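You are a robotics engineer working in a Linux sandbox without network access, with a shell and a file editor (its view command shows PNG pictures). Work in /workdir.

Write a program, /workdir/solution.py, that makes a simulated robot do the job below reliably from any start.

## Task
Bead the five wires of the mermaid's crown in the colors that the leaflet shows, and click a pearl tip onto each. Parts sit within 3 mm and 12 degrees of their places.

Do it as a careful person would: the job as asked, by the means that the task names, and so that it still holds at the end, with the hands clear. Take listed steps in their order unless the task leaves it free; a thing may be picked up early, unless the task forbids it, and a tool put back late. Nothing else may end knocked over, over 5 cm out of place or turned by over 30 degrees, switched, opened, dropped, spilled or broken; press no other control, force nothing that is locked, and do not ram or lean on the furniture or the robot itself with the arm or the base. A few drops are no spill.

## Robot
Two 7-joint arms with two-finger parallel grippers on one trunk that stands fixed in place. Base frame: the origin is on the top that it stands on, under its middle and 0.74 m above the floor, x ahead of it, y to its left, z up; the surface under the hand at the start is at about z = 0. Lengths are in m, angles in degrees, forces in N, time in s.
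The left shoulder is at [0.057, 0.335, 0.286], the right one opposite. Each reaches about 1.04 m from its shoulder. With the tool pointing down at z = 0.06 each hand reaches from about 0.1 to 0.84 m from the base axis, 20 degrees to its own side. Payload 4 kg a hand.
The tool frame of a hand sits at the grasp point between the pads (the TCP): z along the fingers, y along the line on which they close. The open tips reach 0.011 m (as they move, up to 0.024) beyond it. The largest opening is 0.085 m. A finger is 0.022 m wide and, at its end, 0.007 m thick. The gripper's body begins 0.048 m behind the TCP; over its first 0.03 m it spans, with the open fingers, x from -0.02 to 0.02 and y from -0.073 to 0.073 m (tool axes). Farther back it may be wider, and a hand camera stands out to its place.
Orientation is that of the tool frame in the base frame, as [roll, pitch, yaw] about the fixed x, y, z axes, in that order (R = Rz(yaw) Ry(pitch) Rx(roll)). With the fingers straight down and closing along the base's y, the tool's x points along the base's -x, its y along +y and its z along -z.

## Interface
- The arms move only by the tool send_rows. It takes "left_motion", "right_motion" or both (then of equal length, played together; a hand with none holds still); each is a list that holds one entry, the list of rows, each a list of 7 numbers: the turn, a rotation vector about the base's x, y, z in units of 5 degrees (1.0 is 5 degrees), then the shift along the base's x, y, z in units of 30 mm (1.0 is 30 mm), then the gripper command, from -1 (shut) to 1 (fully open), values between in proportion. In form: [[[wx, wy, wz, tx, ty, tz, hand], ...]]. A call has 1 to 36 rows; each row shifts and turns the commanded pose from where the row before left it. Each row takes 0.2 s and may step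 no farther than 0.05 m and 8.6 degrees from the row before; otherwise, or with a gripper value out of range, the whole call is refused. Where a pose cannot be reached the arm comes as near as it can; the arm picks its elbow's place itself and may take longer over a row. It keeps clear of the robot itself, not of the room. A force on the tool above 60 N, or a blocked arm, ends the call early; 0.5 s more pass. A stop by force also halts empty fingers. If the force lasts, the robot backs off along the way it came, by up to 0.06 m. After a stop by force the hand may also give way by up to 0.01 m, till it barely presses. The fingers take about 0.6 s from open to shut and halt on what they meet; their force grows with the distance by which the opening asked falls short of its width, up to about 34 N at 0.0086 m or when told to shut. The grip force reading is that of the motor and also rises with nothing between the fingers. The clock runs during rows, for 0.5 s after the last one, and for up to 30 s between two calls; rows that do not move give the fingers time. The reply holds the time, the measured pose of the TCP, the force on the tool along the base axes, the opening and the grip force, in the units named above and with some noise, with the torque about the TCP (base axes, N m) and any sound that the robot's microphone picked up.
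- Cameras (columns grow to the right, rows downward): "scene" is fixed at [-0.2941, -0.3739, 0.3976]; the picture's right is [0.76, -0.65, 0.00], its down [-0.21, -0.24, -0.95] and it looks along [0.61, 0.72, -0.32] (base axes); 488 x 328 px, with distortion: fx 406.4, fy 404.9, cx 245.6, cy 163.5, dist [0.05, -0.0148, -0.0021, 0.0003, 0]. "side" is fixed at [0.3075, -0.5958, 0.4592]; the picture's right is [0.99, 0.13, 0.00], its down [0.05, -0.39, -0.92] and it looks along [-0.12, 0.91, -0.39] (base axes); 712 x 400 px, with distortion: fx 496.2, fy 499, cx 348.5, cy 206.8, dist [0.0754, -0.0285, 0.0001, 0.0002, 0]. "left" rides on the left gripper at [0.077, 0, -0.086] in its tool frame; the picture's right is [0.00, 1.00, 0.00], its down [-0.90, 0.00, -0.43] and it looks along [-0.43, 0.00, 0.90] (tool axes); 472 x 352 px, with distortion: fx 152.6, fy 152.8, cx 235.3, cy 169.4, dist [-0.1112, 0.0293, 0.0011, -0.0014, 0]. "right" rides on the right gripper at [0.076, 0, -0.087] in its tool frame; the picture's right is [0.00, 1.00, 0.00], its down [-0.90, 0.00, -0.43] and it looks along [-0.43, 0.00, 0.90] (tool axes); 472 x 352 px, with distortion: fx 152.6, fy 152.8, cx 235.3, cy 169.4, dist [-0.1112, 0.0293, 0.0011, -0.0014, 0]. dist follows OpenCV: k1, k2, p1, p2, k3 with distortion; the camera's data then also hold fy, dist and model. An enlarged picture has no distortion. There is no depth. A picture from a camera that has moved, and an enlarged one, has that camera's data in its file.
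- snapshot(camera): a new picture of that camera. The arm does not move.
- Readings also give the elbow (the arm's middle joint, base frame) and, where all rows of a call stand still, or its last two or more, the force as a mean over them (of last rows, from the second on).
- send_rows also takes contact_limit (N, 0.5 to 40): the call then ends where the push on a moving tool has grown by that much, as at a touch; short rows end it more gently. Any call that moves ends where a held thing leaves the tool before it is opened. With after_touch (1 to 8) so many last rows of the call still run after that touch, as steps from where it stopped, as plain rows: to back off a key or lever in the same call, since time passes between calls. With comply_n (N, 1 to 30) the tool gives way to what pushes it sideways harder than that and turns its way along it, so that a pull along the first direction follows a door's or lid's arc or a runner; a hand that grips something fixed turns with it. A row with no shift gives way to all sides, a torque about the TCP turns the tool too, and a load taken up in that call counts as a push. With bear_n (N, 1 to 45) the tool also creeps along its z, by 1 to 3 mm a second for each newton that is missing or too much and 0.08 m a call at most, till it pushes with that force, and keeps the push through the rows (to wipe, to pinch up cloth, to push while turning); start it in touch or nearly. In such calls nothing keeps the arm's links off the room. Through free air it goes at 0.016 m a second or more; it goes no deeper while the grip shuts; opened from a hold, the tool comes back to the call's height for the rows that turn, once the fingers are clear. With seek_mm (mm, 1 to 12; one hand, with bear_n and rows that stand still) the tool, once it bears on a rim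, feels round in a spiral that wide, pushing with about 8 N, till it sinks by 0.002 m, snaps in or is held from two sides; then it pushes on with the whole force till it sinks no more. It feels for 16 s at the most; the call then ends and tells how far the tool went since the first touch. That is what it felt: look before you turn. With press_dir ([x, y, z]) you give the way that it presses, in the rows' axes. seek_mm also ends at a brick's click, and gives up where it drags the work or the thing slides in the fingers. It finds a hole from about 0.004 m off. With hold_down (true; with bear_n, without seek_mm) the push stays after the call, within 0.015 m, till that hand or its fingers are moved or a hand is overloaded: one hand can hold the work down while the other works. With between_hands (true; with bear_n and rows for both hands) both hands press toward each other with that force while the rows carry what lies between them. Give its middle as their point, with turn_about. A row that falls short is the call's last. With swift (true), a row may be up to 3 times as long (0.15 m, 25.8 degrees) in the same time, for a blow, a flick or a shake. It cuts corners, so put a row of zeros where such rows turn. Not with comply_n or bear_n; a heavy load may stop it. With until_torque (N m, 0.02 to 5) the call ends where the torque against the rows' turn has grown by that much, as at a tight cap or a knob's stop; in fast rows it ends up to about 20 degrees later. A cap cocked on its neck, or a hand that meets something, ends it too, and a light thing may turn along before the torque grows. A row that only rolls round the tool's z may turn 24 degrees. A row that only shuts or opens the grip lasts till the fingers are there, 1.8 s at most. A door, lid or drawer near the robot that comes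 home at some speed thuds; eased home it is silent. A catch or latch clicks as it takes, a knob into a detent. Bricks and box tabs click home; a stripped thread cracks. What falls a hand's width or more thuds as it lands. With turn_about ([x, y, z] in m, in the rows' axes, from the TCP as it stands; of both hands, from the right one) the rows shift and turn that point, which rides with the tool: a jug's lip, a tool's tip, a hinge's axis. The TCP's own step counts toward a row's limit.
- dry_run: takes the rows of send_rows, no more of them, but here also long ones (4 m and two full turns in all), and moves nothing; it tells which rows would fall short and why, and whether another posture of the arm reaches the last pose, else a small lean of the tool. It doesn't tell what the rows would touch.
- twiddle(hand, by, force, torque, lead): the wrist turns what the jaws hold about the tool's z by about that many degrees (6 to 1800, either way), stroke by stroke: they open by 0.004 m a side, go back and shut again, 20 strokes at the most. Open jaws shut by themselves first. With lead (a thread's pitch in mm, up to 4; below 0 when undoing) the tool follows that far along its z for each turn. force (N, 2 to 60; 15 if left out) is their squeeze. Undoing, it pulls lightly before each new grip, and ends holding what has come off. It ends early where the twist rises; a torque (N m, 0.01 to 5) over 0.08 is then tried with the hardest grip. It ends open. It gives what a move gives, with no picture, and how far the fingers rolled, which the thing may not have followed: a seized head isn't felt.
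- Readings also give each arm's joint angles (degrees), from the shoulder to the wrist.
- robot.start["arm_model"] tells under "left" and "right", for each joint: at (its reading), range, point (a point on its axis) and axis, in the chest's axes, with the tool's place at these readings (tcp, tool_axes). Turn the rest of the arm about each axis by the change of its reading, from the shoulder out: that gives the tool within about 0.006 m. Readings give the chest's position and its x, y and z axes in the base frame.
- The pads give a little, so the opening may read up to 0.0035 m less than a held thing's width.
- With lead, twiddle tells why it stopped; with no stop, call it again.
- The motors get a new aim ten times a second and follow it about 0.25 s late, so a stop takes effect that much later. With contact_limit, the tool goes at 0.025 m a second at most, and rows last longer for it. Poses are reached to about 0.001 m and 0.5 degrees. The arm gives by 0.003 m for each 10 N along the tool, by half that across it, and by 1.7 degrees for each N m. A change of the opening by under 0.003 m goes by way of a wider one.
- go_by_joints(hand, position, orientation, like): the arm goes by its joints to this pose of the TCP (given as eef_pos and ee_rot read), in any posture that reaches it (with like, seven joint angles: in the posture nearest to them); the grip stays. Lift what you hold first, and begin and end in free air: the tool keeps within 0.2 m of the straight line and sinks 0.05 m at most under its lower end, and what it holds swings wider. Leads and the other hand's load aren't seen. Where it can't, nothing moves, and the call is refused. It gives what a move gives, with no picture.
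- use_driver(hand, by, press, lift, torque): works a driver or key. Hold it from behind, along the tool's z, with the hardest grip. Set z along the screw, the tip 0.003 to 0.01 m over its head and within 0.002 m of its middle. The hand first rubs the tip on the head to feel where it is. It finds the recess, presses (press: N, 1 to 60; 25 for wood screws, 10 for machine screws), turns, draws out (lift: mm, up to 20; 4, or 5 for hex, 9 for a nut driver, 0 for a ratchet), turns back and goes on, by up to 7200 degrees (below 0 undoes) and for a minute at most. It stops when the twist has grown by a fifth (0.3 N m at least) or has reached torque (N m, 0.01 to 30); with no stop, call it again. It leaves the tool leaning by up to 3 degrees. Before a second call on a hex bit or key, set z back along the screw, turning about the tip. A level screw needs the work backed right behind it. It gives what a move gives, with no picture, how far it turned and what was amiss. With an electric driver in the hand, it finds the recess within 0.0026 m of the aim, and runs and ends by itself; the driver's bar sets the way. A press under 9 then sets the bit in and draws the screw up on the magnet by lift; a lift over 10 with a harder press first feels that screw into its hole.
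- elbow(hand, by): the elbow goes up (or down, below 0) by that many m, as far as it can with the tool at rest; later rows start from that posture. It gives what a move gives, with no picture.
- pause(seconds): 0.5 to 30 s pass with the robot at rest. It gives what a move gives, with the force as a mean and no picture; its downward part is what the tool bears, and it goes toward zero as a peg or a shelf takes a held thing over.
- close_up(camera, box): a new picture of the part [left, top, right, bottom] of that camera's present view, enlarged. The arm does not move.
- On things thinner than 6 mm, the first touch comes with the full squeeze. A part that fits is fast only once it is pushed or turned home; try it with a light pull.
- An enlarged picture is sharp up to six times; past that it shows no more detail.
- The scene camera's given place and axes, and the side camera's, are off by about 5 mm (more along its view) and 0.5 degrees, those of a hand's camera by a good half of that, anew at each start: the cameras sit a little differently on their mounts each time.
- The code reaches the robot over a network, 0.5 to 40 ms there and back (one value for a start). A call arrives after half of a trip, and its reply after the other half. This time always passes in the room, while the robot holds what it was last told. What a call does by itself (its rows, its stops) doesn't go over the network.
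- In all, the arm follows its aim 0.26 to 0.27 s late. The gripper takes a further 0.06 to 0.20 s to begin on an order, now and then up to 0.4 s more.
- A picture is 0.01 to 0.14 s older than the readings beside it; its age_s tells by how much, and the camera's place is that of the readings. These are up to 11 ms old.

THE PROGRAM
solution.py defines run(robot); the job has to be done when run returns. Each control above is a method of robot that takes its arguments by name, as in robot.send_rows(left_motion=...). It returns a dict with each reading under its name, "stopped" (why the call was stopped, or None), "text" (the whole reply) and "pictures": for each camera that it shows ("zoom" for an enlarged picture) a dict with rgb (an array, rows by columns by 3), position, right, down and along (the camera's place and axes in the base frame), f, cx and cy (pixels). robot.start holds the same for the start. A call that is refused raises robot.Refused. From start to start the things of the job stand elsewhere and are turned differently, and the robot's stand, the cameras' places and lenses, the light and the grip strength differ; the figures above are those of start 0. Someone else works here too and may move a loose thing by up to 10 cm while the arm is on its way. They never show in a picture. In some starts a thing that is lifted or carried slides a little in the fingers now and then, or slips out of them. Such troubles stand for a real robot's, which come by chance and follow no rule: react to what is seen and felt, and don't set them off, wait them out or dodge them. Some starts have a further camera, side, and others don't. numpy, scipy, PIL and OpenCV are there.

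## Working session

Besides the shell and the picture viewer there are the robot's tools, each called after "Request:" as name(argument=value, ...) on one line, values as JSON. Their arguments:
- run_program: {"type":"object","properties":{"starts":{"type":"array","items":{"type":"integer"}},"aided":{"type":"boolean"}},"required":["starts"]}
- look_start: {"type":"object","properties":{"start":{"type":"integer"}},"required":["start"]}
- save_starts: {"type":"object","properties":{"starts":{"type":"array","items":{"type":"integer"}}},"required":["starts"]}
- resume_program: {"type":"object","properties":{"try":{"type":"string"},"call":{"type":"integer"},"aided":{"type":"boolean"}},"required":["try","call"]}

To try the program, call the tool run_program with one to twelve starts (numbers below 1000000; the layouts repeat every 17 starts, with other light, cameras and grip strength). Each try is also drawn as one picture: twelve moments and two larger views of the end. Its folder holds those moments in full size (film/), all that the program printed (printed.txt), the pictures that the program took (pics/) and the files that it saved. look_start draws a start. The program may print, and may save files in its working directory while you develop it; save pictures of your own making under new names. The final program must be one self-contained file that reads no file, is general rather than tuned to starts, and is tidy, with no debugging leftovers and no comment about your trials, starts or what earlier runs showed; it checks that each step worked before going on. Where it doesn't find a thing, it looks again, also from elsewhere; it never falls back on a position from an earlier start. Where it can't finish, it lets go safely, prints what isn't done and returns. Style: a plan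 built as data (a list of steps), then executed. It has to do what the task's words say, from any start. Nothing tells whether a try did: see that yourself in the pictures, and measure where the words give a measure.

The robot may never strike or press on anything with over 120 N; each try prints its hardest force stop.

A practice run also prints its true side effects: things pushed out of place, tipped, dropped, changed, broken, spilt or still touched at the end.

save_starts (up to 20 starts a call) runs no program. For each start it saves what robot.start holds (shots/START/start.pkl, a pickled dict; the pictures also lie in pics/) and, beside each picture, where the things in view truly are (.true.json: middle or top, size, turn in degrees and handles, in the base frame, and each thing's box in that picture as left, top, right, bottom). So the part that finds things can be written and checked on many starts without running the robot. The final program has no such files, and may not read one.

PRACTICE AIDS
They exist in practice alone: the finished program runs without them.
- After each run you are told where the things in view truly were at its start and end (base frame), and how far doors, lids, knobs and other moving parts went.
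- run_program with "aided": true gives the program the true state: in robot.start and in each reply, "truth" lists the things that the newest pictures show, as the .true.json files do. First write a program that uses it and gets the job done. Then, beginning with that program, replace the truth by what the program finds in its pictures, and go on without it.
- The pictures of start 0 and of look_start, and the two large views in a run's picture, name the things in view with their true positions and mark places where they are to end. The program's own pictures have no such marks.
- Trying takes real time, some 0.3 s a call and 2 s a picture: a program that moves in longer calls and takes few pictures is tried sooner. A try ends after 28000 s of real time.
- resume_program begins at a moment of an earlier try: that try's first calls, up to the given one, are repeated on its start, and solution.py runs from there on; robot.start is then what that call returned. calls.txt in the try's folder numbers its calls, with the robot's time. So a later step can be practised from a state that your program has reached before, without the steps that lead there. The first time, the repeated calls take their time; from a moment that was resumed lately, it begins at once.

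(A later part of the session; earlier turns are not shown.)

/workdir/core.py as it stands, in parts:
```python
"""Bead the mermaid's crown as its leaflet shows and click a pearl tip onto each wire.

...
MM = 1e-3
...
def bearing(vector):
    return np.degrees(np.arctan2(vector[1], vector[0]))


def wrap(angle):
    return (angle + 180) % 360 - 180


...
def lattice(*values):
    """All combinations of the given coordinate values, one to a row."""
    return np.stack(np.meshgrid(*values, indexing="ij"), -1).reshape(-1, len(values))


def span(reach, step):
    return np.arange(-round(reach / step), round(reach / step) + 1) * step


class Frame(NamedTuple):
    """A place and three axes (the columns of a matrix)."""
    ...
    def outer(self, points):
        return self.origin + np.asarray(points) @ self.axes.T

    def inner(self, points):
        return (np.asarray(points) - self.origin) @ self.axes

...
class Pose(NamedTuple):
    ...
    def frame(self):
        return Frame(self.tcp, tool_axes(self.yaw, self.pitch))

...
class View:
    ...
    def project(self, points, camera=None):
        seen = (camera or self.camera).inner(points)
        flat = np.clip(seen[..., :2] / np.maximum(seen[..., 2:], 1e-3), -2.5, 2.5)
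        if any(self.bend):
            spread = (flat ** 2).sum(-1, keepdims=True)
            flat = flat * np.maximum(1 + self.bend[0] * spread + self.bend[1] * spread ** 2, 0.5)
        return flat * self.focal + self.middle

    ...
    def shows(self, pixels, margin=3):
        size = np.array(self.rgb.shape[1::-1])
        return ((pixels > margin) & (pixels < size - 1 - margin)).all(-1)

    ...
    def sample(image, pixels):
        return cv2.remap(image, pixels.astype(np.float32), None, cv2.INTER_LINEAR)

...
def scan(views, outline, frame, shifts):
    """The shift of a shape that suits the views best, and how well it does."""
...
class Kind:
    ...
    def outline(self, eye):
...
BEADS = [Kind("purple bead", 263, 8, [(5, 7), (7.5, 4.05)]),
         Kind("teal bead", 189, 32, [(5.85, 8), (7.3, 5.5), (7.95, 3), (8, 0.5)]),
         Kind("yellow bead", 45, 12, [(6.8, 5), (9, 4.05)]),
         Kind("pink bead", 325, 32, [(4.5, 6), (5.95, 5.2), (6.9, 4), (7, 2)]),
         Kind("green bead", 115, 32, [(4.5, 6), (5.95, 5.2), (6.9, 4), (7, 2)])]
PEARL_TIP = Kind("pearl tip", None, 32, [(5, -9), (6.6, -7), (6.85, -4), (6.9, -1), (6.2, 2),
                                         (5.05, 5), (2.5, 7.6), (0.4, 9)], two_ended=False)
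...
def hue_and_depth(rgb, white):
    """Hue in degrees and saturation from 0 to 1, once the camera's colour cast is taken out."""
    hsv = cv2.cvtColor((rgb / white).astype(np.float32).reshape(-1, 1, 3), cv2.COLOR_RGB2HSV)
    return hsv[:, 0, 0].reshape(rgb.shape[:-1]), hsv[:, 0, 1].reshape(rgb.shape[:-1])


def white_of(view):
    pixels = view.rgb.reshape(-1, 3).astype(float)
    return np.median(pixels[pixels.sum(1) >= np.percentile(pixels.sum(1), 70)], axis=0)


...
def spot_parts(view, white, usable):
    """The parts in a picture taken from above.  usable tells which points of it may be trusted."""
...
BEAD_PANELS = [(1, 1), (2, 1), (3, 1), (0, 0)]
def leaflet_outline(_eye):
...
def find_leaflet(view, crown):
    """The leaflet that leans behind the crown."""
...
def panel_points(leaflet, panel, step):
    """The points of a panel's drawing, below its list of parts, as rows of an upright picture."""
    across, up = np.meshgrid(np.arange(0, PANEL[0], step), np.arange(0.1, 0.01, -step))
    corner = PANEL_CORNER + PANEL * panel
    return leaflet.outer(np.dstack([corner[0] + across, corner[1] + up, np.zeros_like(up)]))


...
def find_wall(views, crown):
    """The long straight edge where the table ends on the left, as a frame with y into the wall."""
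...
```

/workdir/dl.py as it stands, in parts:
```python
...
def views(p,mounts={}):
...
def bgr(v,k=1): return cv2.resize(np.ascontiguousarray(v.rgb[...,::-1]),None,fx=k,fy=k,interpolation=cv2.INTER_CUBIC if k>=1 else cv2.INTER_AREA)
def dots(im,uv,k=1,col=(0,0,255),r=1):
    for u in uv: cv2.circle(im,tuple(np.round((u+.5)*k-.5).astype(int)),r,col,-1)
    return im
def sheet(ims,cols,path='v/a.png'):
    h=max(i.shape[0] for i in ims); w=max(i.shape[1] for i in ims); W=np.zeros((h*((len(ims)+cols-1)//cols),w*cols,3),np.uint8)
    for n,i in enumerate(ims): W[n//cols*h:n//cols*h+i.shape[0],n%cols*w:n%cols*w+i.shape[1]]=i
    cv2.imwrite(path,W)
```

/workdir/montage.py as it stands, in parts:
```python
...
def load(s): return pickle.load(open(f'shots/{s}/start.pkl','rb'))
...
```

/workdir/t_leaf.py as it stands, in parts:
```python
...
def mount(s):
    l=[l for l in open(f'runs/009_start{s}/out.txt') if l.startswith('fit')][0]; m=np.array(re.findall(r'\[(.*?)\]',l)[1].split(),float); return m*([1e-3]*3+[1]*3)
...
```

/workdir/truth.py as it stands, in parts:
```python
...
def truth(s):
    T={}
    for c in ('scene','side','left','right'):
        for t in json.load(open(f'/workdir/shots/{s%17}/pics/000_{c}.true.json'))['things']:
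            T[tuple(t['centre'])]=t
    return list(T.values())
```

```bash
cd /workdir && cat src/e_arm.py dev.py dl.py e2.py t_det.py t_leaf.py truth.py
```

```text
# ---------------------------------------------------------------- the arms

UPPER_ARM, FOREARM, WRIST, SHOULDER_HEIGHT = 0.4208, 0.3143, 0.31, 0.286
WRIST_RANGE = (0.258, 0.722)
FULL_OPENING, FINGER_END, PAD_HALF = 0.085, 24 * MM, 11 * MM
BETWEEN_PADS = np.array([0, 0, 17 * MM])


class Trouble(Exception):
    """A step cannot be done."""


class Arm:
    """One arm with its gripper and its camera."""

    def __init__(self, robot, side):
        self.robot, self.side = robot, side
        self.shoulder = np.append(robot.start["arm_model"][side]["point"][0][:2], SHOULDER_HEIGHT)
        self.width = FULL_OPENING
        self.note(robot.start)
        self.wide_view = View(robot.start["pictures"][side])
        self.mount = self.tool.relative(self.wide_view.camera)
        self.crown = None

    def note(self, reply):
        """Take over the readings of a reply."""
        def reading(name):
            return np.array(reply[f"{self.side}_{name}"], float)

        axes = Rotation.from_euler("xyz", reading("ee_rot"), degrees=True).as_matrix()
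        yaw = bearing(axes[:, 1]) + 90
        pitch = np.degrees(np.arctan2(axes[:, 2] @ heading(yaw), -axes[2, 2]))
        self.tool = Frame(reading("eef_pos"), axes)
        self.pose = Pose(*self.tool.origin, yaw, pitch)
        self.opening, self.force, self.elbow = map(reading, ("opening", "wrist_force", "elbow"))
        self.stopped, self.report = reply.get("stopped"), reply.get("text", "")

    def polar(self, pose):
        """The wrist's distance and bearing from the base, and the tool's yaw from that bearing."""
        wrist = pose.frame.outer([0, 0, -WRIST]) - self.shoulder
        return np.hypot(*wrist[:2]), bearing(wrist), wrap(pose.yaw - bearing(wrist))

    def elbow_for(self, pose):
        """Where the raised elbow stands in a pose, or None if that is out of reach."""
        wrist = pose.frame.outer([0, 0, -WRIST]) - self.shoulder
        far = np.linalg.norm(wrist)
        if not WRIST_RANGE[0] < far < WRIST_RANGE[1]:
            return None
        rise = np.arcsin(wrist[2] / far) + np.arccos(
            (UPPER_ARM ** 2 + far ** 2 - FOREARM ** 2) / (2 * UPPER_ARM * far))
        return self.shoulder + UPPER_ARM * (np.cos(rise) * heading(bearing(wrist)) + np.sin(rise) * UP)

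    def arc(self, start, goal):
        """Poses from start to goal that swing the wrist round the base."""
        ends = np.array([(*self.polar(pose), pose.pitch, pose.z) for pose in (start, goal)])
        count = 2 + int(np.max(abs(ends[1] - ends[0]) / [0.02, 2.5, 10, 5, 0.05]))
        poses = []
        for far, swing, twist, pitch, z in np.linspace(*ends, count):
            wrist = self.shoulder + far * heading(swing)
            poses.append(Pose.placing([0, 0, -WRIST], wrist, swing + twist, pitch)._replace(z=z))
        return poses

    def rows(self, poses, width):
        frames = [self.tool] + [pose.frame for pose in poses]
        return [[*map(float, Rotation.from_matrix(b.axes @ a.axes.T).as_rotvec(degrees=True) / 5),
                 *map(float, (b.origin - a.origin) / 0.03), float(2 * width / FULL_OPENING - 1)]
                for a, b in zip(frames, frames[1:])]

    @staticmethod
    def paced(leg, pace):
        """Poses one row apart along a leg, with a gentle start and end."""
        leg = np.array(leg)
        leg[:, 3] = np.unwrap(leg[:, 3], period=360)
        steps = np.diff(leg, axis=0)
        length = np.cumsum(np.append(0, np.maximum(np.linalg.norm(steps[:, :3], axis=1) / pace,
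                                                   np.linalg.norm(steps[:, 3:], axis=1) / 8)))
        if length[-1] < 0.01:
            return []
        shares = np.r_[0.4, np.ones(int(length[-1] + 0.2)), 0.4] if length[-1] > 0.5 else np.ones(1)
        marks = np.cumsum(shares) / shares.sum() * length[-1]
        return [Pose(*values) for values in zip(*(np.interp(marks, length, c) for c in leg.T))]

    def send(self, rows, **options):
        for first in range(0, len(rows), 36):
            motion = {f"{self.side}_motion": [rows[first:first + 36]]}
            self.note(self.robot.send_rows(**motion, **options))
            if self.stopped:
                return False
        return True

    def follow(self, legs, pace, rest=3):
        """Go along the legs and come to rest; False if the arm was stopped."""
        poses = [pose for leg in legs for pose in self.paced(leg, pace)]
        return self.send(self.rows(poses + [legs[-1][-1]] * rest, self.width))

    def move(self, goal, pace=0.02, rest=3):
        return self.follow([[self.pose, goal]], pace, rest)

    def can_follow(self, poses):
        """Ask the robot whether its joints and its own body allow these poses in turn."""
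        picked = [poses[int(i)] for i in np.linspace(0, len(poses) - 2, min(len(poses) - 1, 30))]
        reply = self.robot.dry_run(**{f"{self.side}_motion": [self.rows(picked + poses[-1:], self.width)]})
        return "fall short" not in reply["text"]

    def lower(self, goal, limit, pace=2 * MM):
        """Go straight to the goal unless something is touched; True at a touch."""
        count = int(np.linalg.norm(goal.tcp - self.pose.tcp) / pace) + 1
        poses = [self.pose.shifted(share * (goal.tcp - self.pose.tcp))
                 for share in np.arange(1, count + 1) / count]
        return not self.send(self.rows(poses, self.width), contact_limit=limit)

    def set_width(self, width):
        self.width = width
        self.send([[0.0] * 6 + [float(2 * width / FULL_OPENING - 1)]] * 3)

    def look(self, point, zoom=6.0):
        """An enlarged picture round a point."""
        camera = self.tool.carry(self.mount)
        size = np.array(self.wide_view.rgb.shape[1::-1])
        half = size / zoom / 2
        middle = np.clip(self.wide_view.project(point, camera), half, size - half)
        box = [int(round(value)) for value in (*(middle - half), *(middle + half))]
        return View(self.robot.close_up(camera=self.side, box=box)["pictures"]["zoom"], camera)

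    def look_wide(self):
        picture = self.robot.snapshot(camera=self.side)["pictures"][self.side]
        return View(picture, self.tool.carry(self.mount))



# ---- development harness
import pickle as _pk, time as _tm, traceback as _tb, sys as _sys
_out=None
def log(*a):
    print(*[np.round(x,4) if isinstance(x,(np.ndarray,float,tuple)) else x for x in a],file=_out or _sys.stdout,flush=True)
class _Proxy:
    def __init__(s,robot):
        s._r=robot; s.start=robot.start; s.Refused=robot.Refused; s._f=open('calls.pkl','wb'); _pk.dump(('start',{},dict(robot.start)),s._f); s.n=0; s.t=0
    def __getattr__(s,name):
        def call(**k):
            r=getattr(s._r,name)(**k); _pk.dump((name,k,dict(r)),s._f); s._f.flush(); s.n+=1; s.t=r.get('time_s',s.t)
            return r
        return call
def _wrap(fn):
    def run(robot):
        global _out,ROBOT
        _out=open('out.txt','w'); ROBOT=_Proxy(robot); t=_tm.time()
        try: fn(ROBOT)
        except Exception: _tb.print_exc(file=_out); print('CRASH',_tb.format_exc()[-300:])
        import resource
        log('END calls',ROBOT.n,'sim',ROBOT.t,'wall',_tm.time()-t,'cpu',_tm.process_time(),'MB',resource.getrusage(0).ru_maxrss//1024)
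    return run
import pickle
from core import *
np.set_printoptions(precision=4,suppress=True,linewidth=170)
def calls(p):
    f=open(p+'/calls.pkl','rb'); L=[]
    try:
        while 1: L.append(pickle.load(f))
    except Exception: return L
class Rb: pass
def views(p,mounts={}):
    C=calls(p); rb=Rb(); rb.start=C[0][2]; A={s:Arm(rb,s) for s in('left','right')}; out=[]
    for s,m in mounts.items(): A[s].mount=A[s].mount.nudged(m)
    for i,(n,k,r) in enumerate(C[1:],1):
        if 'left_eef_pos' in r and n!='dry_run':
            for a in A.values(): a.note(r)
        if n in('close_up','snapshot'):
            a=A[k['camera']]; pic=r['pictures']['zoom' if n=='close_up' else a.side]
            v=View(pic,a.tool.carry(a.mount)); v.side=a.side; v.call=i; v.zoom=v.focal[0]/a.wide_view.focal[0]; v.pose=a.pose; v.tool=a.tool; v.opening=a.opening; out.append(v)
    return out,A,C
def bgr(v,k=1): return cv2.resize(np.ascontiguousarray(v.rgb[...,::-1]),None,fx=k,fy=k,interpolation=cv2.INTER_CUBIC if k>=1 else cv2.INTER_AREA)
def dots(im,uv,k=1,col=(0,0,255),r=1):
    for u in uv: cv2.circle(im,tuple(np.round((u+.5)*k-.5).astype(int)),r,col,-1)
    return im
def sheet(ims,cols,path='v/a.png'):
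    h=max(i.shape[0] for i in ims); w=max(i.shape[1] for i in ims); W=np.zeros((h*((len(ims)+cols-1)//cols),w*cols,3),np.uint8)
    for n,i in enumerate(ims): W[n//cols*h:n//cols*h+i.shape[0],n%cols*w:n%cols*w+i.shape[1]]=i
    cv2.imwrite(path,W)
def _exp(robot):
    L,R=Arm(robot,'left'),Arm(robot,'right'); saved=[]
    def keep(tag,a,v): saved.append((tag,a.side,v.rgb,tuple(v.camera),v.focal,v.middle,v.bend)); return v
    def go(a,goal):
        arc=a.arc(a.pose,goal)
        if any(a.elbow_for(p) is None for p in arc): log('unreach',a.side,goal); return False
        if not a.can_follow(arc): log('dry',a.side,goal); return False
        ok=a.follow([arc],0.045); e=a.elbow_for(goal); log(a.side,np.array(goal),'err',np.linalg.norm(a.pose.tcp-goal.tcp)*1e3,'elbow off',(a.elbow-e),a.stopped,robot.t); return ok
    park={L:Pose(0.26,0.28,0.58,0,0),R:Pose(0.26,-0.33,0.58,0,0)}
    go(R,park[R]); go(L,park[L]); W=[keep('wide',a,a.look_wide()) for a in (L,R)]
    c=spot_crown(W+[L.wide_view,R.wide_view]); log('crown',c,spot_crown(W))
    for a,sg in ((L,1),(R,-1)):
        for dx in (-0.21,-0.02,0.17):
            t=np.array([c[0]+dx,c[1]+sg*0.19,0])
            if go(a,Pose(max(t[0]-0.02,0.2),t[1],0.35,0,0)):
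                for dy in (-0.1,0.1): keep('tile',a,a.look(t+[0,dy,0],4.5))
        if a is L:
            go(a,Pose(c[0]+0.05,c[1]-0.03,0.38,0,25)); keep('leaflet',a,a.look(c+[0.24,-0.02,0.09],2)); keep('leaflet4',a,a.look(c+[0.27,-0.02,0.13],4)); keep('wide',a,a.look_wide())
        else:
            go(a,Pose(c[0]+0.05,c[1]-0.4,0.38,0,25)); keep('leaflet2',a,a.look(c+[0.2,-0.5,0.09],1.8))
        az=bearing(c-a.shoulder); V=[]
        go(a,Pose(c[0],c[1],0.3,az,0))
        for tw,pitch,d in ((0,0,0.15),(-80,15,0.13),(-80,-10,0.09),(0,-20,0.09),(0,30,0.09),(80,0,0.09),(80,20,0.15)):
            t=np.array([c[0],c[1],0.05]); ray=unit(BETWEEN_PADS-a.mount.origin)
            if go(a,Pose.placing(BETWEEN_PADS+d*ray,t,az+tw,pitch)): V.append(keep('crown',a,a.look(t,(0.13+d)/0.06)))
        t0=_tm.process_time(); F=measure_crown(V,c); log('fit',F.frame.origin*1e3,bearing(F.frame.axes[:,0]),F.score,F.mount_change*([1e3]*3+[1]*3),_tm.process_time()-t0)
        go(a,Pose(c[0],c[1],0.3,az,0)); go(a,park[a])
    _pk.dump(saved,open('views.pkl','wb'))
run=_wrap(_exp)
from t_leaf import *
from truth import truth
import collections,time
st=collections.defaultdict(list); fp=[]
for s in (0,1,3,4,5,6,7,9,14,15):
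    V,A,C=views(f'runs/009_start{s}',{'left':mount(s)}); T=[v for v in V if 4<v.zoom<4.4 and v.pose.z>0.3 and abs(v.pose.pitch)<5]
    c=np.array(re.findall(r'\[(.*?)\]',[l for l in open(f'runs/009_start{s}/out.txt') if l.startswith('fit')][0])[0].split(),float)*1e-3
    t0=time.time(); LF=find_leaflet(V[10],c); t1=time.time(); W=find_wall([V[10]],c); W0=find_wall([A['left'].wide_view],c)
    lay=[new_beads(V[8],LF.frame,p) for p in BEAD_PANELS]; pat=read_pattern(lay)
    print(s,'leaf',(LF.frame.origin-c)[:2],round(bearing(LF.frame.axes[:,1]),1),round(LF.score,2),round(t1-t0,1),'wall',[(round(w.frame.origin[1]-c[1],3).item(),round(bearing(w.frame.axes[:,0])),round(float(w.score),2)) for w in (W,W0)],''.join(f'{w}{k.name[:2]}' for w,k in pat) if pat else [[(round(x*1e3),k.name[:2]) for x,k in l] for l in lay])
    for v in T:
        def usable(p):
            e=LF.frame.inner(v.camera.origin); q=LF.frame.inner(p); h=e+(q-e)*e[2]/(e[2]-q[2])
            return not(q[2]<0.005 and abs(h[0])<PAGE_HALF+0.005 and h[1]<PAGE_HEIGHT) and apart(p,c)>0.066
        for p in spot_parts(v,white_of(A[v.side].wide_view),usable):
            d=[(apart(p.frame.origin,t['centre']),t['name'],t['tilt']) for t in truth(s)]; d=min(d)
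            if d[0]<0.01 and d[1]==p.kind.name: st[d[1]+v.side+str(d[2]>10)].append((p.score,d[0]*1e3))
            else: fp.append((p.kind.name[:4],round(p.score,2),s,tuple(np.round((p.frame.origin-c)[:2]*1e3).astype(int).tolist()),d[1] if d[0]<0.01 else ''))
for n,a in sorted(st.items()): a=np.array(a); print(n,len(a),np.percentile(a[:,0],[0,10,50,100]).round(2),np.percentile(a[:,1],[50,100]).round(1))
print('green',np.percentile([f[1] for f in fp if f[0]=='gree'],[0,10,25,50,100]),sorted(f[1:4] for f in fp if f[0]=='gree')[:8])
print(sorted(f for f in fp if f[0]!='gree' and f[1]>0.25))
from dl import *
import re
def mount(s):
    l=[l for l in open(f'runs/009_start{s}/out.txt') if l.startswith('fit')][0]; m=np.array(re.findall(r'\[(.*?)\]',l)[1].split(),float); return m*([1e-3]*3+[1]*3)
if __name__=='__main__':
  ims=[]
  for s in (4,7):
    V,A,C=views(f'runs/009_start{s}',{'left':mount(s)})
    sift=cv2.SIFT_create(contrastThreshold=0.02); P=[]
    K=[sift.detectAndCompute(cv2.cvtColor(v.rgb,cv2.COLOR_RGB2GRAY),None) for v in V[:10]]
    for i,j in ((8,6),(8,7),(9,7),(9,6)):
        M=[m for m,n in cv2.BFMatcher().knnMatch(K[i][1],K[j][1],k=2) if m.distance<0.8*n.distance]
        for m in M:
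            o=[V[i].camera.origin,V[j].camera.origin]; r=[unit(V[k].point_at(np.array(K[k][0][q].pt),0)-V[k].camera.origin) for k,q in ((i,m.queryIdx),(j,m.trainIdx))]
            t=np.linalg.lstsq(np.c_[r[0],-r[1]],o[1]-o[0],rcond=None)[0]; a,b=o[0]+t[0]*r[0],o[1]+t[1]*r[1]
            if np.linalg.norm(a-b)<0.002 and 0.02<a[2]<0.3: P.append((a+b)/2)
    P=np.array(P); w=np.ones(len(P))
    for k in range(20):
        c=np.linalg.lstsq(np.c_[P[:,:2],np.ones(len(P))]*w[:,None],P[:,2]*w,rcond=None)[0]; r=P[:,:2]@c[:2]+c[2]-P[:,2]; w=1/(1+(r/0.002)**2)
    yaw=bearing(c); inc=np.degrees(np.arctan(np.hypot(*c[:2]))); cy=V[8].pose.y; o=np.array([-(c[2]+c[1]*cy)/c[0],cy,0])
    print(len(P),np.median(abs(r)),yaw,inc,o)
    up=heading(yaw)*np.cos(np.radians(inc))+UP*np.sin(np.radians(inc)); right=heading(yaw-90)
    u,w=np.meshgrid(np.arange(-0.24,0.24,0.0005),np.arange(0.31,-0.02,-0.0005)); X=o+u[...,None]*right+w[...,None]*up
    im=V[8].sample(np.ascontiguousarray(V[8].rgb[...,::-1]),V[8].project(X)); im=cv2.convertScaleAbs(im,alpha=1.5)
    for x in range(0,960,40): cv2.putText(im,str(x//2-240),(x,655),0,0.35,(0,0,255)); cv2.line(im,(x,635),(x,645),(0,0,255))
    for y in range(20,660,40): cv2.putText(im,str(310-y//2),(10,y),0,0.35,(0,0,255)); cv2.line(im,(0,y),(10,y),(0,0,255))
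    ims.append(im)
  sheet(ims,2)
import json,numpy as np
def truth(s):
    T={}
    for c in ('scene','side','left','right'):
        for t in json.load(open(f'/workdir/shots/{s%17}/pics/000_{c}.true.json'))['things']:
            T[tuple(t['centre'])]=t
    return list(T.values())
```

View /workdir/start0/pics/000_side.png

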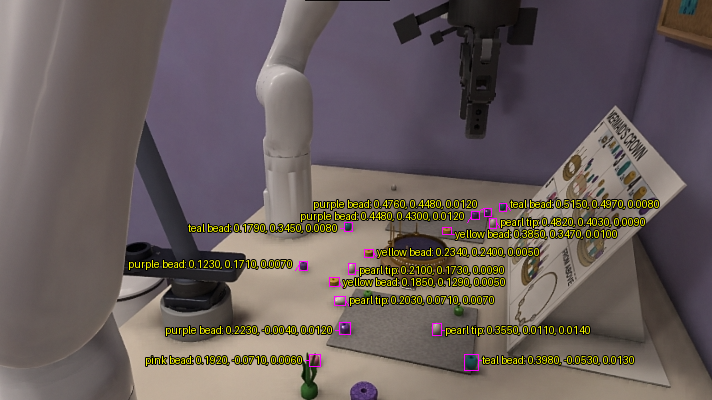

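```bash
cd /workdir && cat > t_a.py <<'E'
from t_leaf import *
V,A,C=views('runs/009_start4',{'left':mount(4)})
for i,v in enumerate(V): print(i,v.side,round(v.zoom,2),np.round(v.pose,3))
sheet([bgr(v) for v in V[:12]],4)
E
python t_a.py; python - <<'E'
import sys; sys.path.insert(0,'/workdir')
from truth import truth
import numpy as np
for s in range(17):
    T=truth(s); print(s,' '.join(f"{t['name'][:2]}({t['centre'][0]*100:.0f},{t['centre'][1]*100:.0f}{'' if t['tilt']<10 else ',T%d'%t['tilt']})" for t in T))
E
```

```text
0 left 1.0 [  0.457   0.05    0.371 180.      0.   ]
1 right 1.0 [  0.445  -0.432   0.31  180.     -0.   ]
2 left 4.25 [ 0.2    0.122  0.35  -0.1    0.   ]
3 left 4.31 [ 0.2    0.122  0.35  -0.1    0.   ]
4 left 4.14 [ 0.289  0.123  0.35  -0.1    0.   ]
5 left 4.11 [ 0.289  0.123  0.35  -0.1    0.   ]
6 left 4.08 [ 0.477  0.121  0.352 -0.1    0.   ]
7 left 4.1 [ 0.477  0.121  0.352 -0.1    0.   ]
8 left 1.79 [ 0.377 -0.096  0.378  0.258 25.   ]
9 left 3.51 [ 0.377 -0.096  0.378  0.258 25.   ]
10 left 1.0 [ 0.377 -0.096  0.378  0.258 25.   ]
11 left 4.53 [  0.378  -0.14    0.187 -56.1     0.   ]
12 left 4.18 [  0.297  -0.099   0.187 223.897  14.901]
13 left 3.51 [  0.28   -0.115   0.128 223.949  -9.8  ]
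14 left 3.51 [  0.374  -0.135   0.117 -56.169 -20.1  ]
15 left 3.51 [  0.329  -0.069   0.153 -56.349  29.902]
16 left 3.5 [ 0.375 -0.046  0.139 24.    -0.1  ]
17 left 4.52 [ 0.363 -0.052  0.209 24.104 20.3  ]
18 right 4.3 [ 0.2   -0.258  0.35  -0.1   -0.1  ]
19 right 4.26 [ 0.2   -0.258  0.35  -0.1   -0.1  ]
20 right 4.09 [ 0.288 -0.258  0.351  0.     0.1  ]
21 right 4.11 [ 0.288 -0.258  0.351  0.     0.1  ]
22 right 4.14 [ 0.476 -0.258  0.348  0.     0.1  ]
23 right 4.15 [ 0.476 -0.258  0.348  0.     0.1  ]
24 right 1.61 [ 0.379 -0.469  0.379  0.116 24.9  ]
0 pu(12,17) te(18,34) ye(38,35) pu(22,-0) ye(23,24) te(52,50) ye(30,31) pi(19,-7) te(40,-5) ye(18,13) pu(48,45) pu(45,43) pe(48,40) pe(21,17) pe(36,1) pe(20,7,T88)
1 pu(39,-3) te(36,50,T88) ye(28,-7) pu(18,-5) ye(20,34) te(48,53) ye(37,32,T30) pi(26,1) te(16,20) ye(12,17) pu(43,40) pu(21,29) pe(34,57) pe(40,50) pe(29,33) pe(14,12)
2 pu(12,-11) te(51,50) ye(46,-10) pu(34,-5) ye(17,40) te(15,18) ye(9,4) pi(37,-2) te(14,3) ye(17,12) pu(20,42) pu(27,58) pe(17,49) pe(14,36) pe(44,45) pe(14,-6)
3 pu(12,3) te(24,30) ye(22,22) pu(49,-12) ye(30,40,T19) te(19,13) ye(19,5) pi(43,-13) te(27,36) ye(31,24) pu(44,35) pu(48,52) pe(42,44) pe(33,31) pe(55,43) pe(14,-0)
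4 pu(20,-16) te(46,25) ye(37,-38) pu(4,-20) ye(14,7) te(25,1) ye(18,-7) pi(18,-1) te(15,-11) ye(10,-11) pu(45,18) pu(24,21) pe(49,22) pe(21,26) pe(34,23) pe(14,-16)
5 pu(36,-29) te(38,6) ye(13,-20) pu(11,-13) ye(18,18) te(34,27) ye(16,-5) pi(24,2) te(17,2) ye(31,-38) pu(24,22) pu(21,4) pe(34,16) pe(45,18) pe(17,9) pe(21,-13)
6 pu(16,-6) te(41,40) ye(23,20) pu(14,10) ye(11,50) te(47,42) ye(19,16) pi(16,32) te(38,-11) ye(11,-3) pu(21,32) pu(24,29) pe(10,20) pe(21,51) pe(42,55) pe(38,-6)
7 pu(25,-36) te(22,5) ye(19,0) pu(15,-2) ye(52,21) te(30,4,T92) ye(18,-5) pi(14,-35) te(13,-6) ye(32,-30) pu(13,16) pu(12,-14) pe(10,4) pe(24,2) pe(36,3,T94) pe(44,-33)
8 pu(10,-7) te(19,35) ye(13,25) pu(27,12) ye(18,29) te(14,51) ye(44,-6) pi(21,4) te(14,15) ye(22,27) pu(43,46) pu(53,47) pe(22,32) pe(14,45) pe(20,17) pe(5,16)
9 pu(37,-5) te(16,23) ye(22,28) pu(14,-7) ye(22,49) te(15,17) ye(27,-5,T34) pi(42,-3,T90) te(26,13) ye(20,2,T31) pu(55,49) pu(38,30) pe(27,55) pe(15,50) pe(11,40) pe(11,11)
10 pu(38,-3) te(36,42) ye(19,17) pu(12,-8) ye(44,55) te(45,44) ye(30,1) pi(21,32) te(40,34) ye(19,-6) pu(20,39) pe(34,52) pe(24,29) pe(39,39) pe(40,-10) pe(24,52)
11 pu(29,5) te(43,56) ye(7,8) pu(18,-7) ye(30,57) te(29,38) ye(13,16) pi(22,16) te(48,-8) ye(22,26) pu(20,47) pu(24,29) pe(19,30) pe(39,42) pe(44,40) pe(36,4)
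12 pu(38,-5) te(43,43) ye(13,12) pu(42,-8) ye(28,28) te(28,37) ye(22,4) pi(20,17) te(16,23) ye(41,-4,T18) pu(26,54) pu(21,26) pe(30,46) pe(43,36) pe(46,56) pe(20,30)
13 pu(17,-38) te(32,26) ye(17,-30) pu(36,-30) ye(51,21) te(20,3) ye(18,6) pi(24,6) te(30,-27) ye(32,-35) pu(18,-0) pu(19,27) pe(55,20) pe(14,-2) pe(33,8) pe(46,-36)
14 pu(16,-33) te(32,16) ye(17,-11) pu(28,-25) ye(22,1) te(34,29) ye(10,-14) pi(12,-1) te(26,-32) ye(16,-18) pu(53,17) pu(45,22,T90) pe(22,25) pe(15,18) pe(16,1) pe(28,4)
15 pu(47,-10) te(50,50) ye(20,27) pu(16,10) ye(23,55) te(17,24) ye(42,-6) pi(29,28) te(32,-3) ye(7,-6) pu(24,38) pu(20,48) pe(32,54) pe(23,33) pe(30,37) pe(12,18)
16 pu(28,-7) te(31,35) ye(22,22) pu(15,8) ye(39,49) te(35,51) ye(17,24) pi(13,28) te(16,-5) ye(40,-1) pu(19,18) pu(41,41) pe(22,45,T88) pe(49,43) pe(23,33) pe(32,-9)
```

View /workdir/v/a.png

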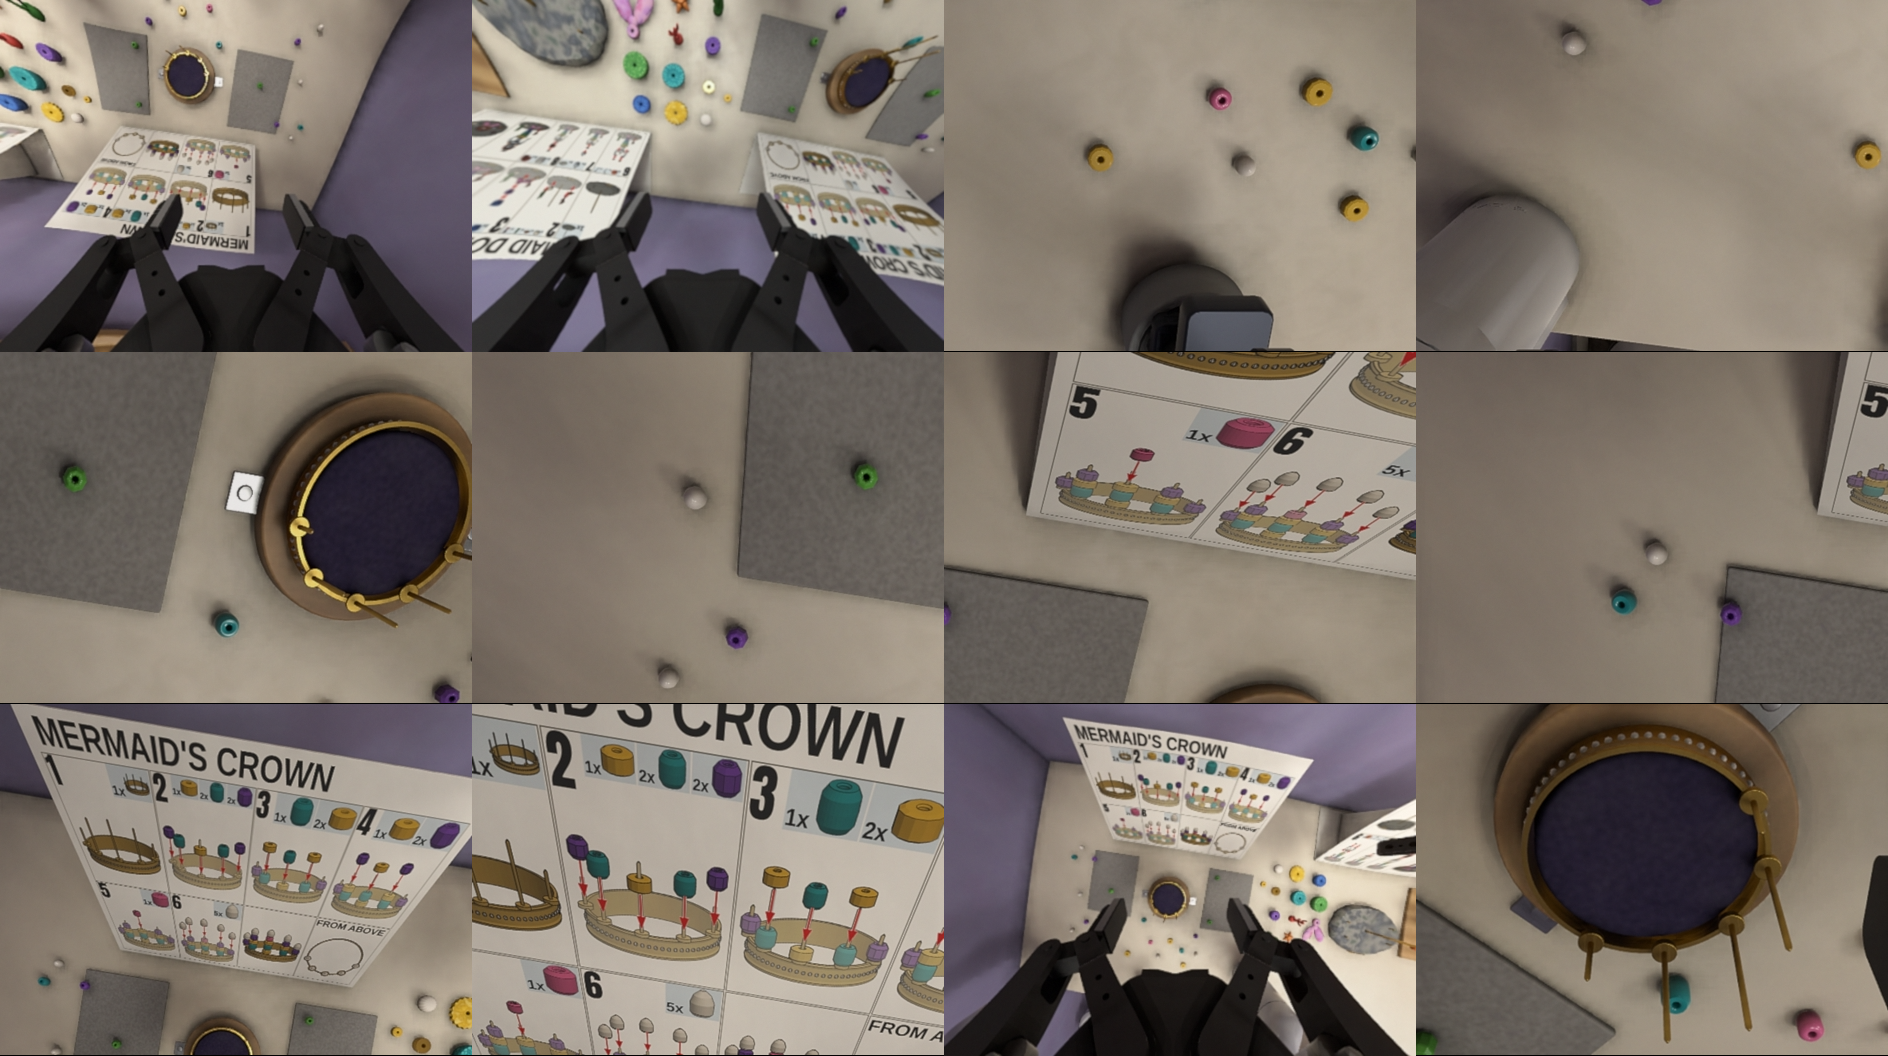

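```bash
cd /workdir && cat > t_lf.py <<'E'
from t_leaf import *
import time
ims=[]
for s in (0,1,3,4,5,6,7,9,14,15):
    V,A,C=views(f'runs/009_start{s}',{'left':mount(s)})
    c=np.array(re.findall(r'\[(.*?)\]',[l for l in open(f'runs/009_start{s}/out.txt') if l.startswith('fit')][0])[0].split(),float)*1e-3
    o=[]
    for v in (V[10],V[8]):
        LF=find_leaflet(v,c); o.append(((LF.frame.origin-c)[:3],round(bearing(LF.frame.axes[:,1]),1).item(),round(LF.score,2)))
    print(s,o)
    if s in(4,5,6,15):
        ims.append(dots(bgr(V[8]),V[8].project(LF.frame.outer(leaflet_outline(0)[0]))))
        dr=V[8].sample(V[8].rgb,V[8].project(panel_points(LF.frame,(1,1),0.5*MM))); ims.append(cv2.resize(dr[...,::-1],None,fx=1.9,fy=1.9))
sheet(ims,4)
E
python t_lf.py
```

```text
0 [(array([ 0.1586, -0.0249, -0.0403]), -9.5, 0.65), (array([ 0.1569, -0.0226, -0.037 ]), -9.1, 0.68)]
1 [(array([ 0.1585, -0.0255, -0.0404]), -8.8, 0.63), (array([ 0.1563, -0.0265, -0.0377]), -8.2, 0.68)]
3 [(array([ 0.1583, -0.0251, -0.0389]), -9.3, 0.57), (array([ 0.1573, -0.0241, -0.0398]), -8.9, 0.55)]
4 [(array([ 0.1592, -0.0218, -0.0397]), -9.0, 0.6), (array([ 0.157 , -0.0234, -0.0388]), -9.0, 0.67)]
5 [(array([ 0.1516, -0.0352, -0.0393]), -10.4, 0.57), (array([ 0.15  , -0.0361, -0.0373]), -10.6, 0.64)]
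6 [(array([ 0.1596, -0.0423, -0.0418]), -8.4, 0.6), (array([ 0.1556, -0.0461, -0.0386]), -8.1, 0.63)]
7 [(array([ 0.1588, -0.0258, -0.0403]), -9.3, 0.66), (array([ 0.157 , -0.0234, -0.0374]), -8.9, 0.7)]
9 [(array([ 0.1583, -0.0263, -0.0403]), -9.0, 0.55), (array([ 0.1566, -0.0233, -0.0385]), -8.5, 0.61)]
14 [(array([ 0.1583, -0.0249, -0.0408]), -9.2, 0.64), (array([ 0.156 , -0.0255, -0.0385]), -8.8, 0.71)]
15 [(array([ 0.1557, -0.0537, -0.0415]), -6.6, 0.64), (array([ 0.1524, -0.0591, -0.038 ]), -6.4, 0.73)]
```

View /workdir/v/a.png

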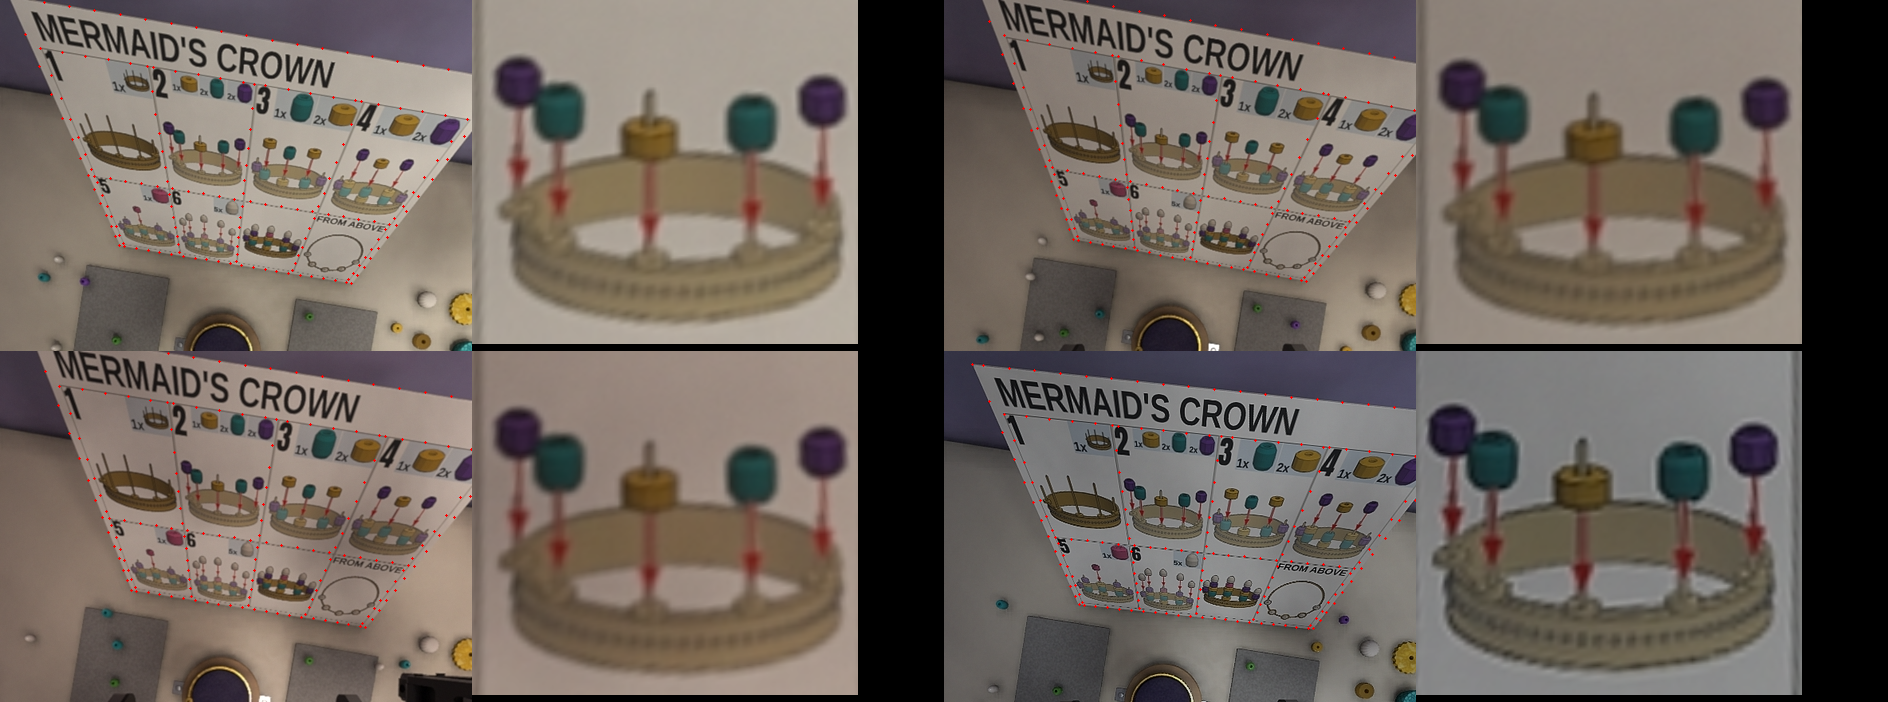

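```bash
cd /workdir && cat > t_lf.py <<'E'
from t_leaf import *
import time
ims=[]; store={}
for s in (0,1,3,4,5,6,7,9,14,15):
    V,A,C=views(f'runs/009_start{s}',{'left':mount(s)})
    c=np.array(re.findall(r'\[(.*?)\]',[l for l in open(f'runs/009_start{s}/out.txt') if l.startswith('fit')][0])[0].split(),float)*1e-3
    LF=find_leaflet(V[10],c); store[s]=(c,LF.frame,find_wall([V[10]],c).frame)
    o=[]
    for p in BEAD_PANELS:
        dr=V[8].sample(V[8].rgb,V[8].project(panel_points(LF.frame,p,0.5*MM)))
        hue,depth=hue_and_depth(dr,np.percentile(dr,75,axis=(0,1)))
        r=[]
        for k in BEADS[:4]:
            m=(depth*(abs(wrap(hue-k.hue))<20)).astype(np.float32); e=cv2.erode(m,np.ones((9,9),np.uint8)); r.append(int(100*e.max()))
        o.append(r)
        if s in (0,15): ims.append(cv2.resize(dr[...,::-1],None,fx=1.9,fy=1.9))
    print(s,o)
pickle.dump(store,open('v/leaf.pkl','wb'))
sheet(ims,4)
E
python t_lf.py
```

```text
0 [[48, 59, 63, 0], [23, 58, 62, 0], [49, 29, 61, 0], [20, 26, 28, 40]]
1 [[50, 59, 64, 0], [24, 60, 65, 0], [48, 28, 64, 0], [19, 24, 28, 40]]
3 [[48, 55, 62, 0], [22, 55, 62, 0], [47, 27, 60, 0], [15, 20, 29, 37]]
4 [[46, 54, 61, 0], [22, 55, 62, 0], [46, 28, 60, 0], [18, 23, 29, 40]]
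5 [[48, 58, 62, 0], [21, 56, 63, 0], [47, 28, 62, 0], [18, 23, 29, 41]]
6 [[48, 57, 63, 0], [23, 56, 62, 0], [49, 29, 60, 0], [18, 22, 30, 41]]
7 [[50, 61, 63, 0], [21, 60, 62, 0], [48, 29, 64, 0], [22, 27, 28, 42]]
9 [[49, 57, 63, 0], [22, 58, 64, 0], [49, 29, 65, 0], [15, 20, 30, 37]]
14 [[47, 57, 63, 0], [23, 55, 64, 0], [47, 28, 62, 0], [19, 22, 29, 39]]
15 [[47, 57, 62, 0], [23, 58, 61, 0], [48, 29, 62, 0], [20, 26, 29, 41]]
```

```bash
cd /workdir && cat > t_pe.py <<'E'
from t_leaf import *
from truth import truth
ims=[]; store=pickle.load(open('v/leaf.pkl','rb'))
for s in (0,3,5,6,7,9,15):
    V,A,C=views(f'runs/009_start{s}',{'left':mount(s)}); T=[v for v in V if 4<v.zoom<4.4 and v.pose.z>0.3 and abs(v.pose.pitch)<5 and v.side=='left']
    for v in T:
        P=[p for p in spot_parts(v,white_of(A[v.side].wide_view),lambda p:True) if p.kind is PEARL_TIP]
        for t in truth(s):
            if t['name']!='pearl tip': continue
            u=v.project(np.array(t['centre']))
            if not v.shows(u,15): continue
            k=3; im=bgr(v,k)
            for p in P:
                pts,_=p.kind.outline(p.frame.inner(v.camera.origin)); dots(im,v.project(p.frame.outer(pts[::4])),k,(0,0,255),1)
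            im=cv2.getRectSubPix(im,(180,180),tuple(((u+.5)*k-.5).tolist())); im=cv2.convertScaleAbs(im,alpha=170/np.median(im))
            cv2.putText(im,str(s),(3,14),0,0.5,(0,0,0)); ims.append(im)
print(len(ims)); sheet(ims[:50],10)
E
python t_pe.py
```

```text
29
```

View /workdir/v/a.png

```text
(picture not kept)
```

```bash
cd /workdir && cat > t_pe2.py <<'E'
from t_leaf import *
from truth import truth
import collections
D=[]
for s in (0,1,3,4,5,6,7,9,14,15):
    V,A,C=views(f'runs/009_start{s}',{'left':mount(s)})
    D+=[(s,v) for v in V if 4<v.zoom<4.4 and v.pose.z>0.3 and abs(v.pose.pitch)<5 and v.side=='left']
def grain(v,sig,hp,sm,floor,amt=1.0):
    colour=v.rgb.astype(np.float32); light=cv2.blur(cv2.blur(colour.mean(2),(61,61)),(61,61))
    e=cv2.GaussianBlur(colour,(0,0),sig)/(light[...,None]+25)
    if hp: e=e-amt*cv2.GaussianBlur(e,(0,0),hp)
    d,r=np.gradient(e,axis=(0,1))
    xx,yy,xy=(cv2.GaussianBlur(t.sum(2),(0,0),sm) for t in (r*r,d*d,r*d))
    v.grain=np.dstack([xx-yy,2*xy])/(xx+yy+floor**2)[...,None]
sh=lattice(span(8*MM,.5*MM),span(8*MM,.5*MM),[0.])
for par in ((.9,0,1.5,.015),(.9,0,.8,.05),(.9,2,1,.01),(.9,2,1,.02),(.9,1.2,.8,.01),(.9,1.2,.8,.005),(.7,1.2,.8,.015),(.9,3,.8,.02),(.9,2,.6,.03)):
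    st=collections.defaultdict(list)
    for s,v in D:
        grain(v,*par)
        for t in truth(s):
            c=np.array(t['centre']); k=next((k for k in BEADS+[PEARL_TIP] if k.name==t['name']))
            if t['tilt']>10 or not v.shows(v.project(c),20): continue
            d,sc=scan([v],k.outline,Frame(c,np.eye(3)),sh); st[k is PEARL_TIP].append((np.linalg.norm(d)*1e3,sc))
    print(par,*[(n,len(a),np.percentile(np.array(a)[:,0],[50,80,90,100]).round(1),np.percentile(np.array(a)[:,1],[0,10,50]).round(2)) for n,a in st.items()])
E
python t_pe2.py
```

```text
(0.9, 0, 1.5, 0.015) (False, 86, array([0.7, 1.1, 1.5, 2.5]), array([0.52, 0.67, 0.75])) (True, 40, array([2.7, 4.7, 5.7, 9.4]), array([0.47, 0.53, 0.65]))
(0.9, 0, 0.8, 0.05) (False, 86, array([0.7, 1.1, 1.5, 2.5]), array([0.48, 0.58, 0.7 ])) (True, 40, array([1.1, 3.4, 4.2, 4.9]), array([0.28, 0.36, 0.48]))
(0.9, 2, 1, 0.01) (False, 86, array([0.7, 1.1, 1.6, 2.5]), array([0.49, 0.61, 0.77])) (True, 40, array([0.7, 1.1, 1.1, 3.2]), array([0.57, 0.6 , 0.69]))
(0.9, 2, 1, 0.02) (False, 86, array([0.7, 1.1, 1.4, 2.5]), array([0.44, 0.52, 0.68])) (True, 40, array([0.7, 1. , 1.1, 1.5]), array([0.41, 0.45, 0.59]))
(0.9, 1.2, 0.8, 0.01) (False, 86, array([0.7, 1.1, 1.4, 2.5]), array([0.44, 0.55, 0.71])) (True, 40, array([0.7, 1.1, 1.1, 1.6]), array([0.45, 0.51, 0.64]))
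(0.9, 1.2, 0.8, 0.005) (False, 86, array([0.7, 1.1, 1.6, 2.5]), array([0.48, 0.62, 0.78])) (True, 40, array([0.7, 1.1, 1.1, 3.2]), array([0.58, 0.64, 0.71]))
(0.7, 1.2, 0.8, 0.015) (False, 86, array([0.7, 1.1, 1.4, 2.5]), array([0.41, 0.5 , 0.68])) (True, 40, array([0.7, 1. , 1.1, 1.6]), array([0.4 , 0.46, 0.61]))
(0.9, 3, 0.8, 0.02) (False, 86, array([0.7, 1.1, 1.3, 2.5]), array([0.53, 0.61, 0.76])) (True, 40, array([0.7, 1.1, 1.4, 3.6]), array([0.51, 0.55, 0.64]))
(0.9, 2, 0.6, 0.03) (False, 86, array([0.7, 1.1, 1.3, 2.5]), array([0.41, 0.48, 0.64])) (True, 40, array([0.7, 1.1, 1.1, 1.6]), array([0.32, 0.38, 0.53]))
```

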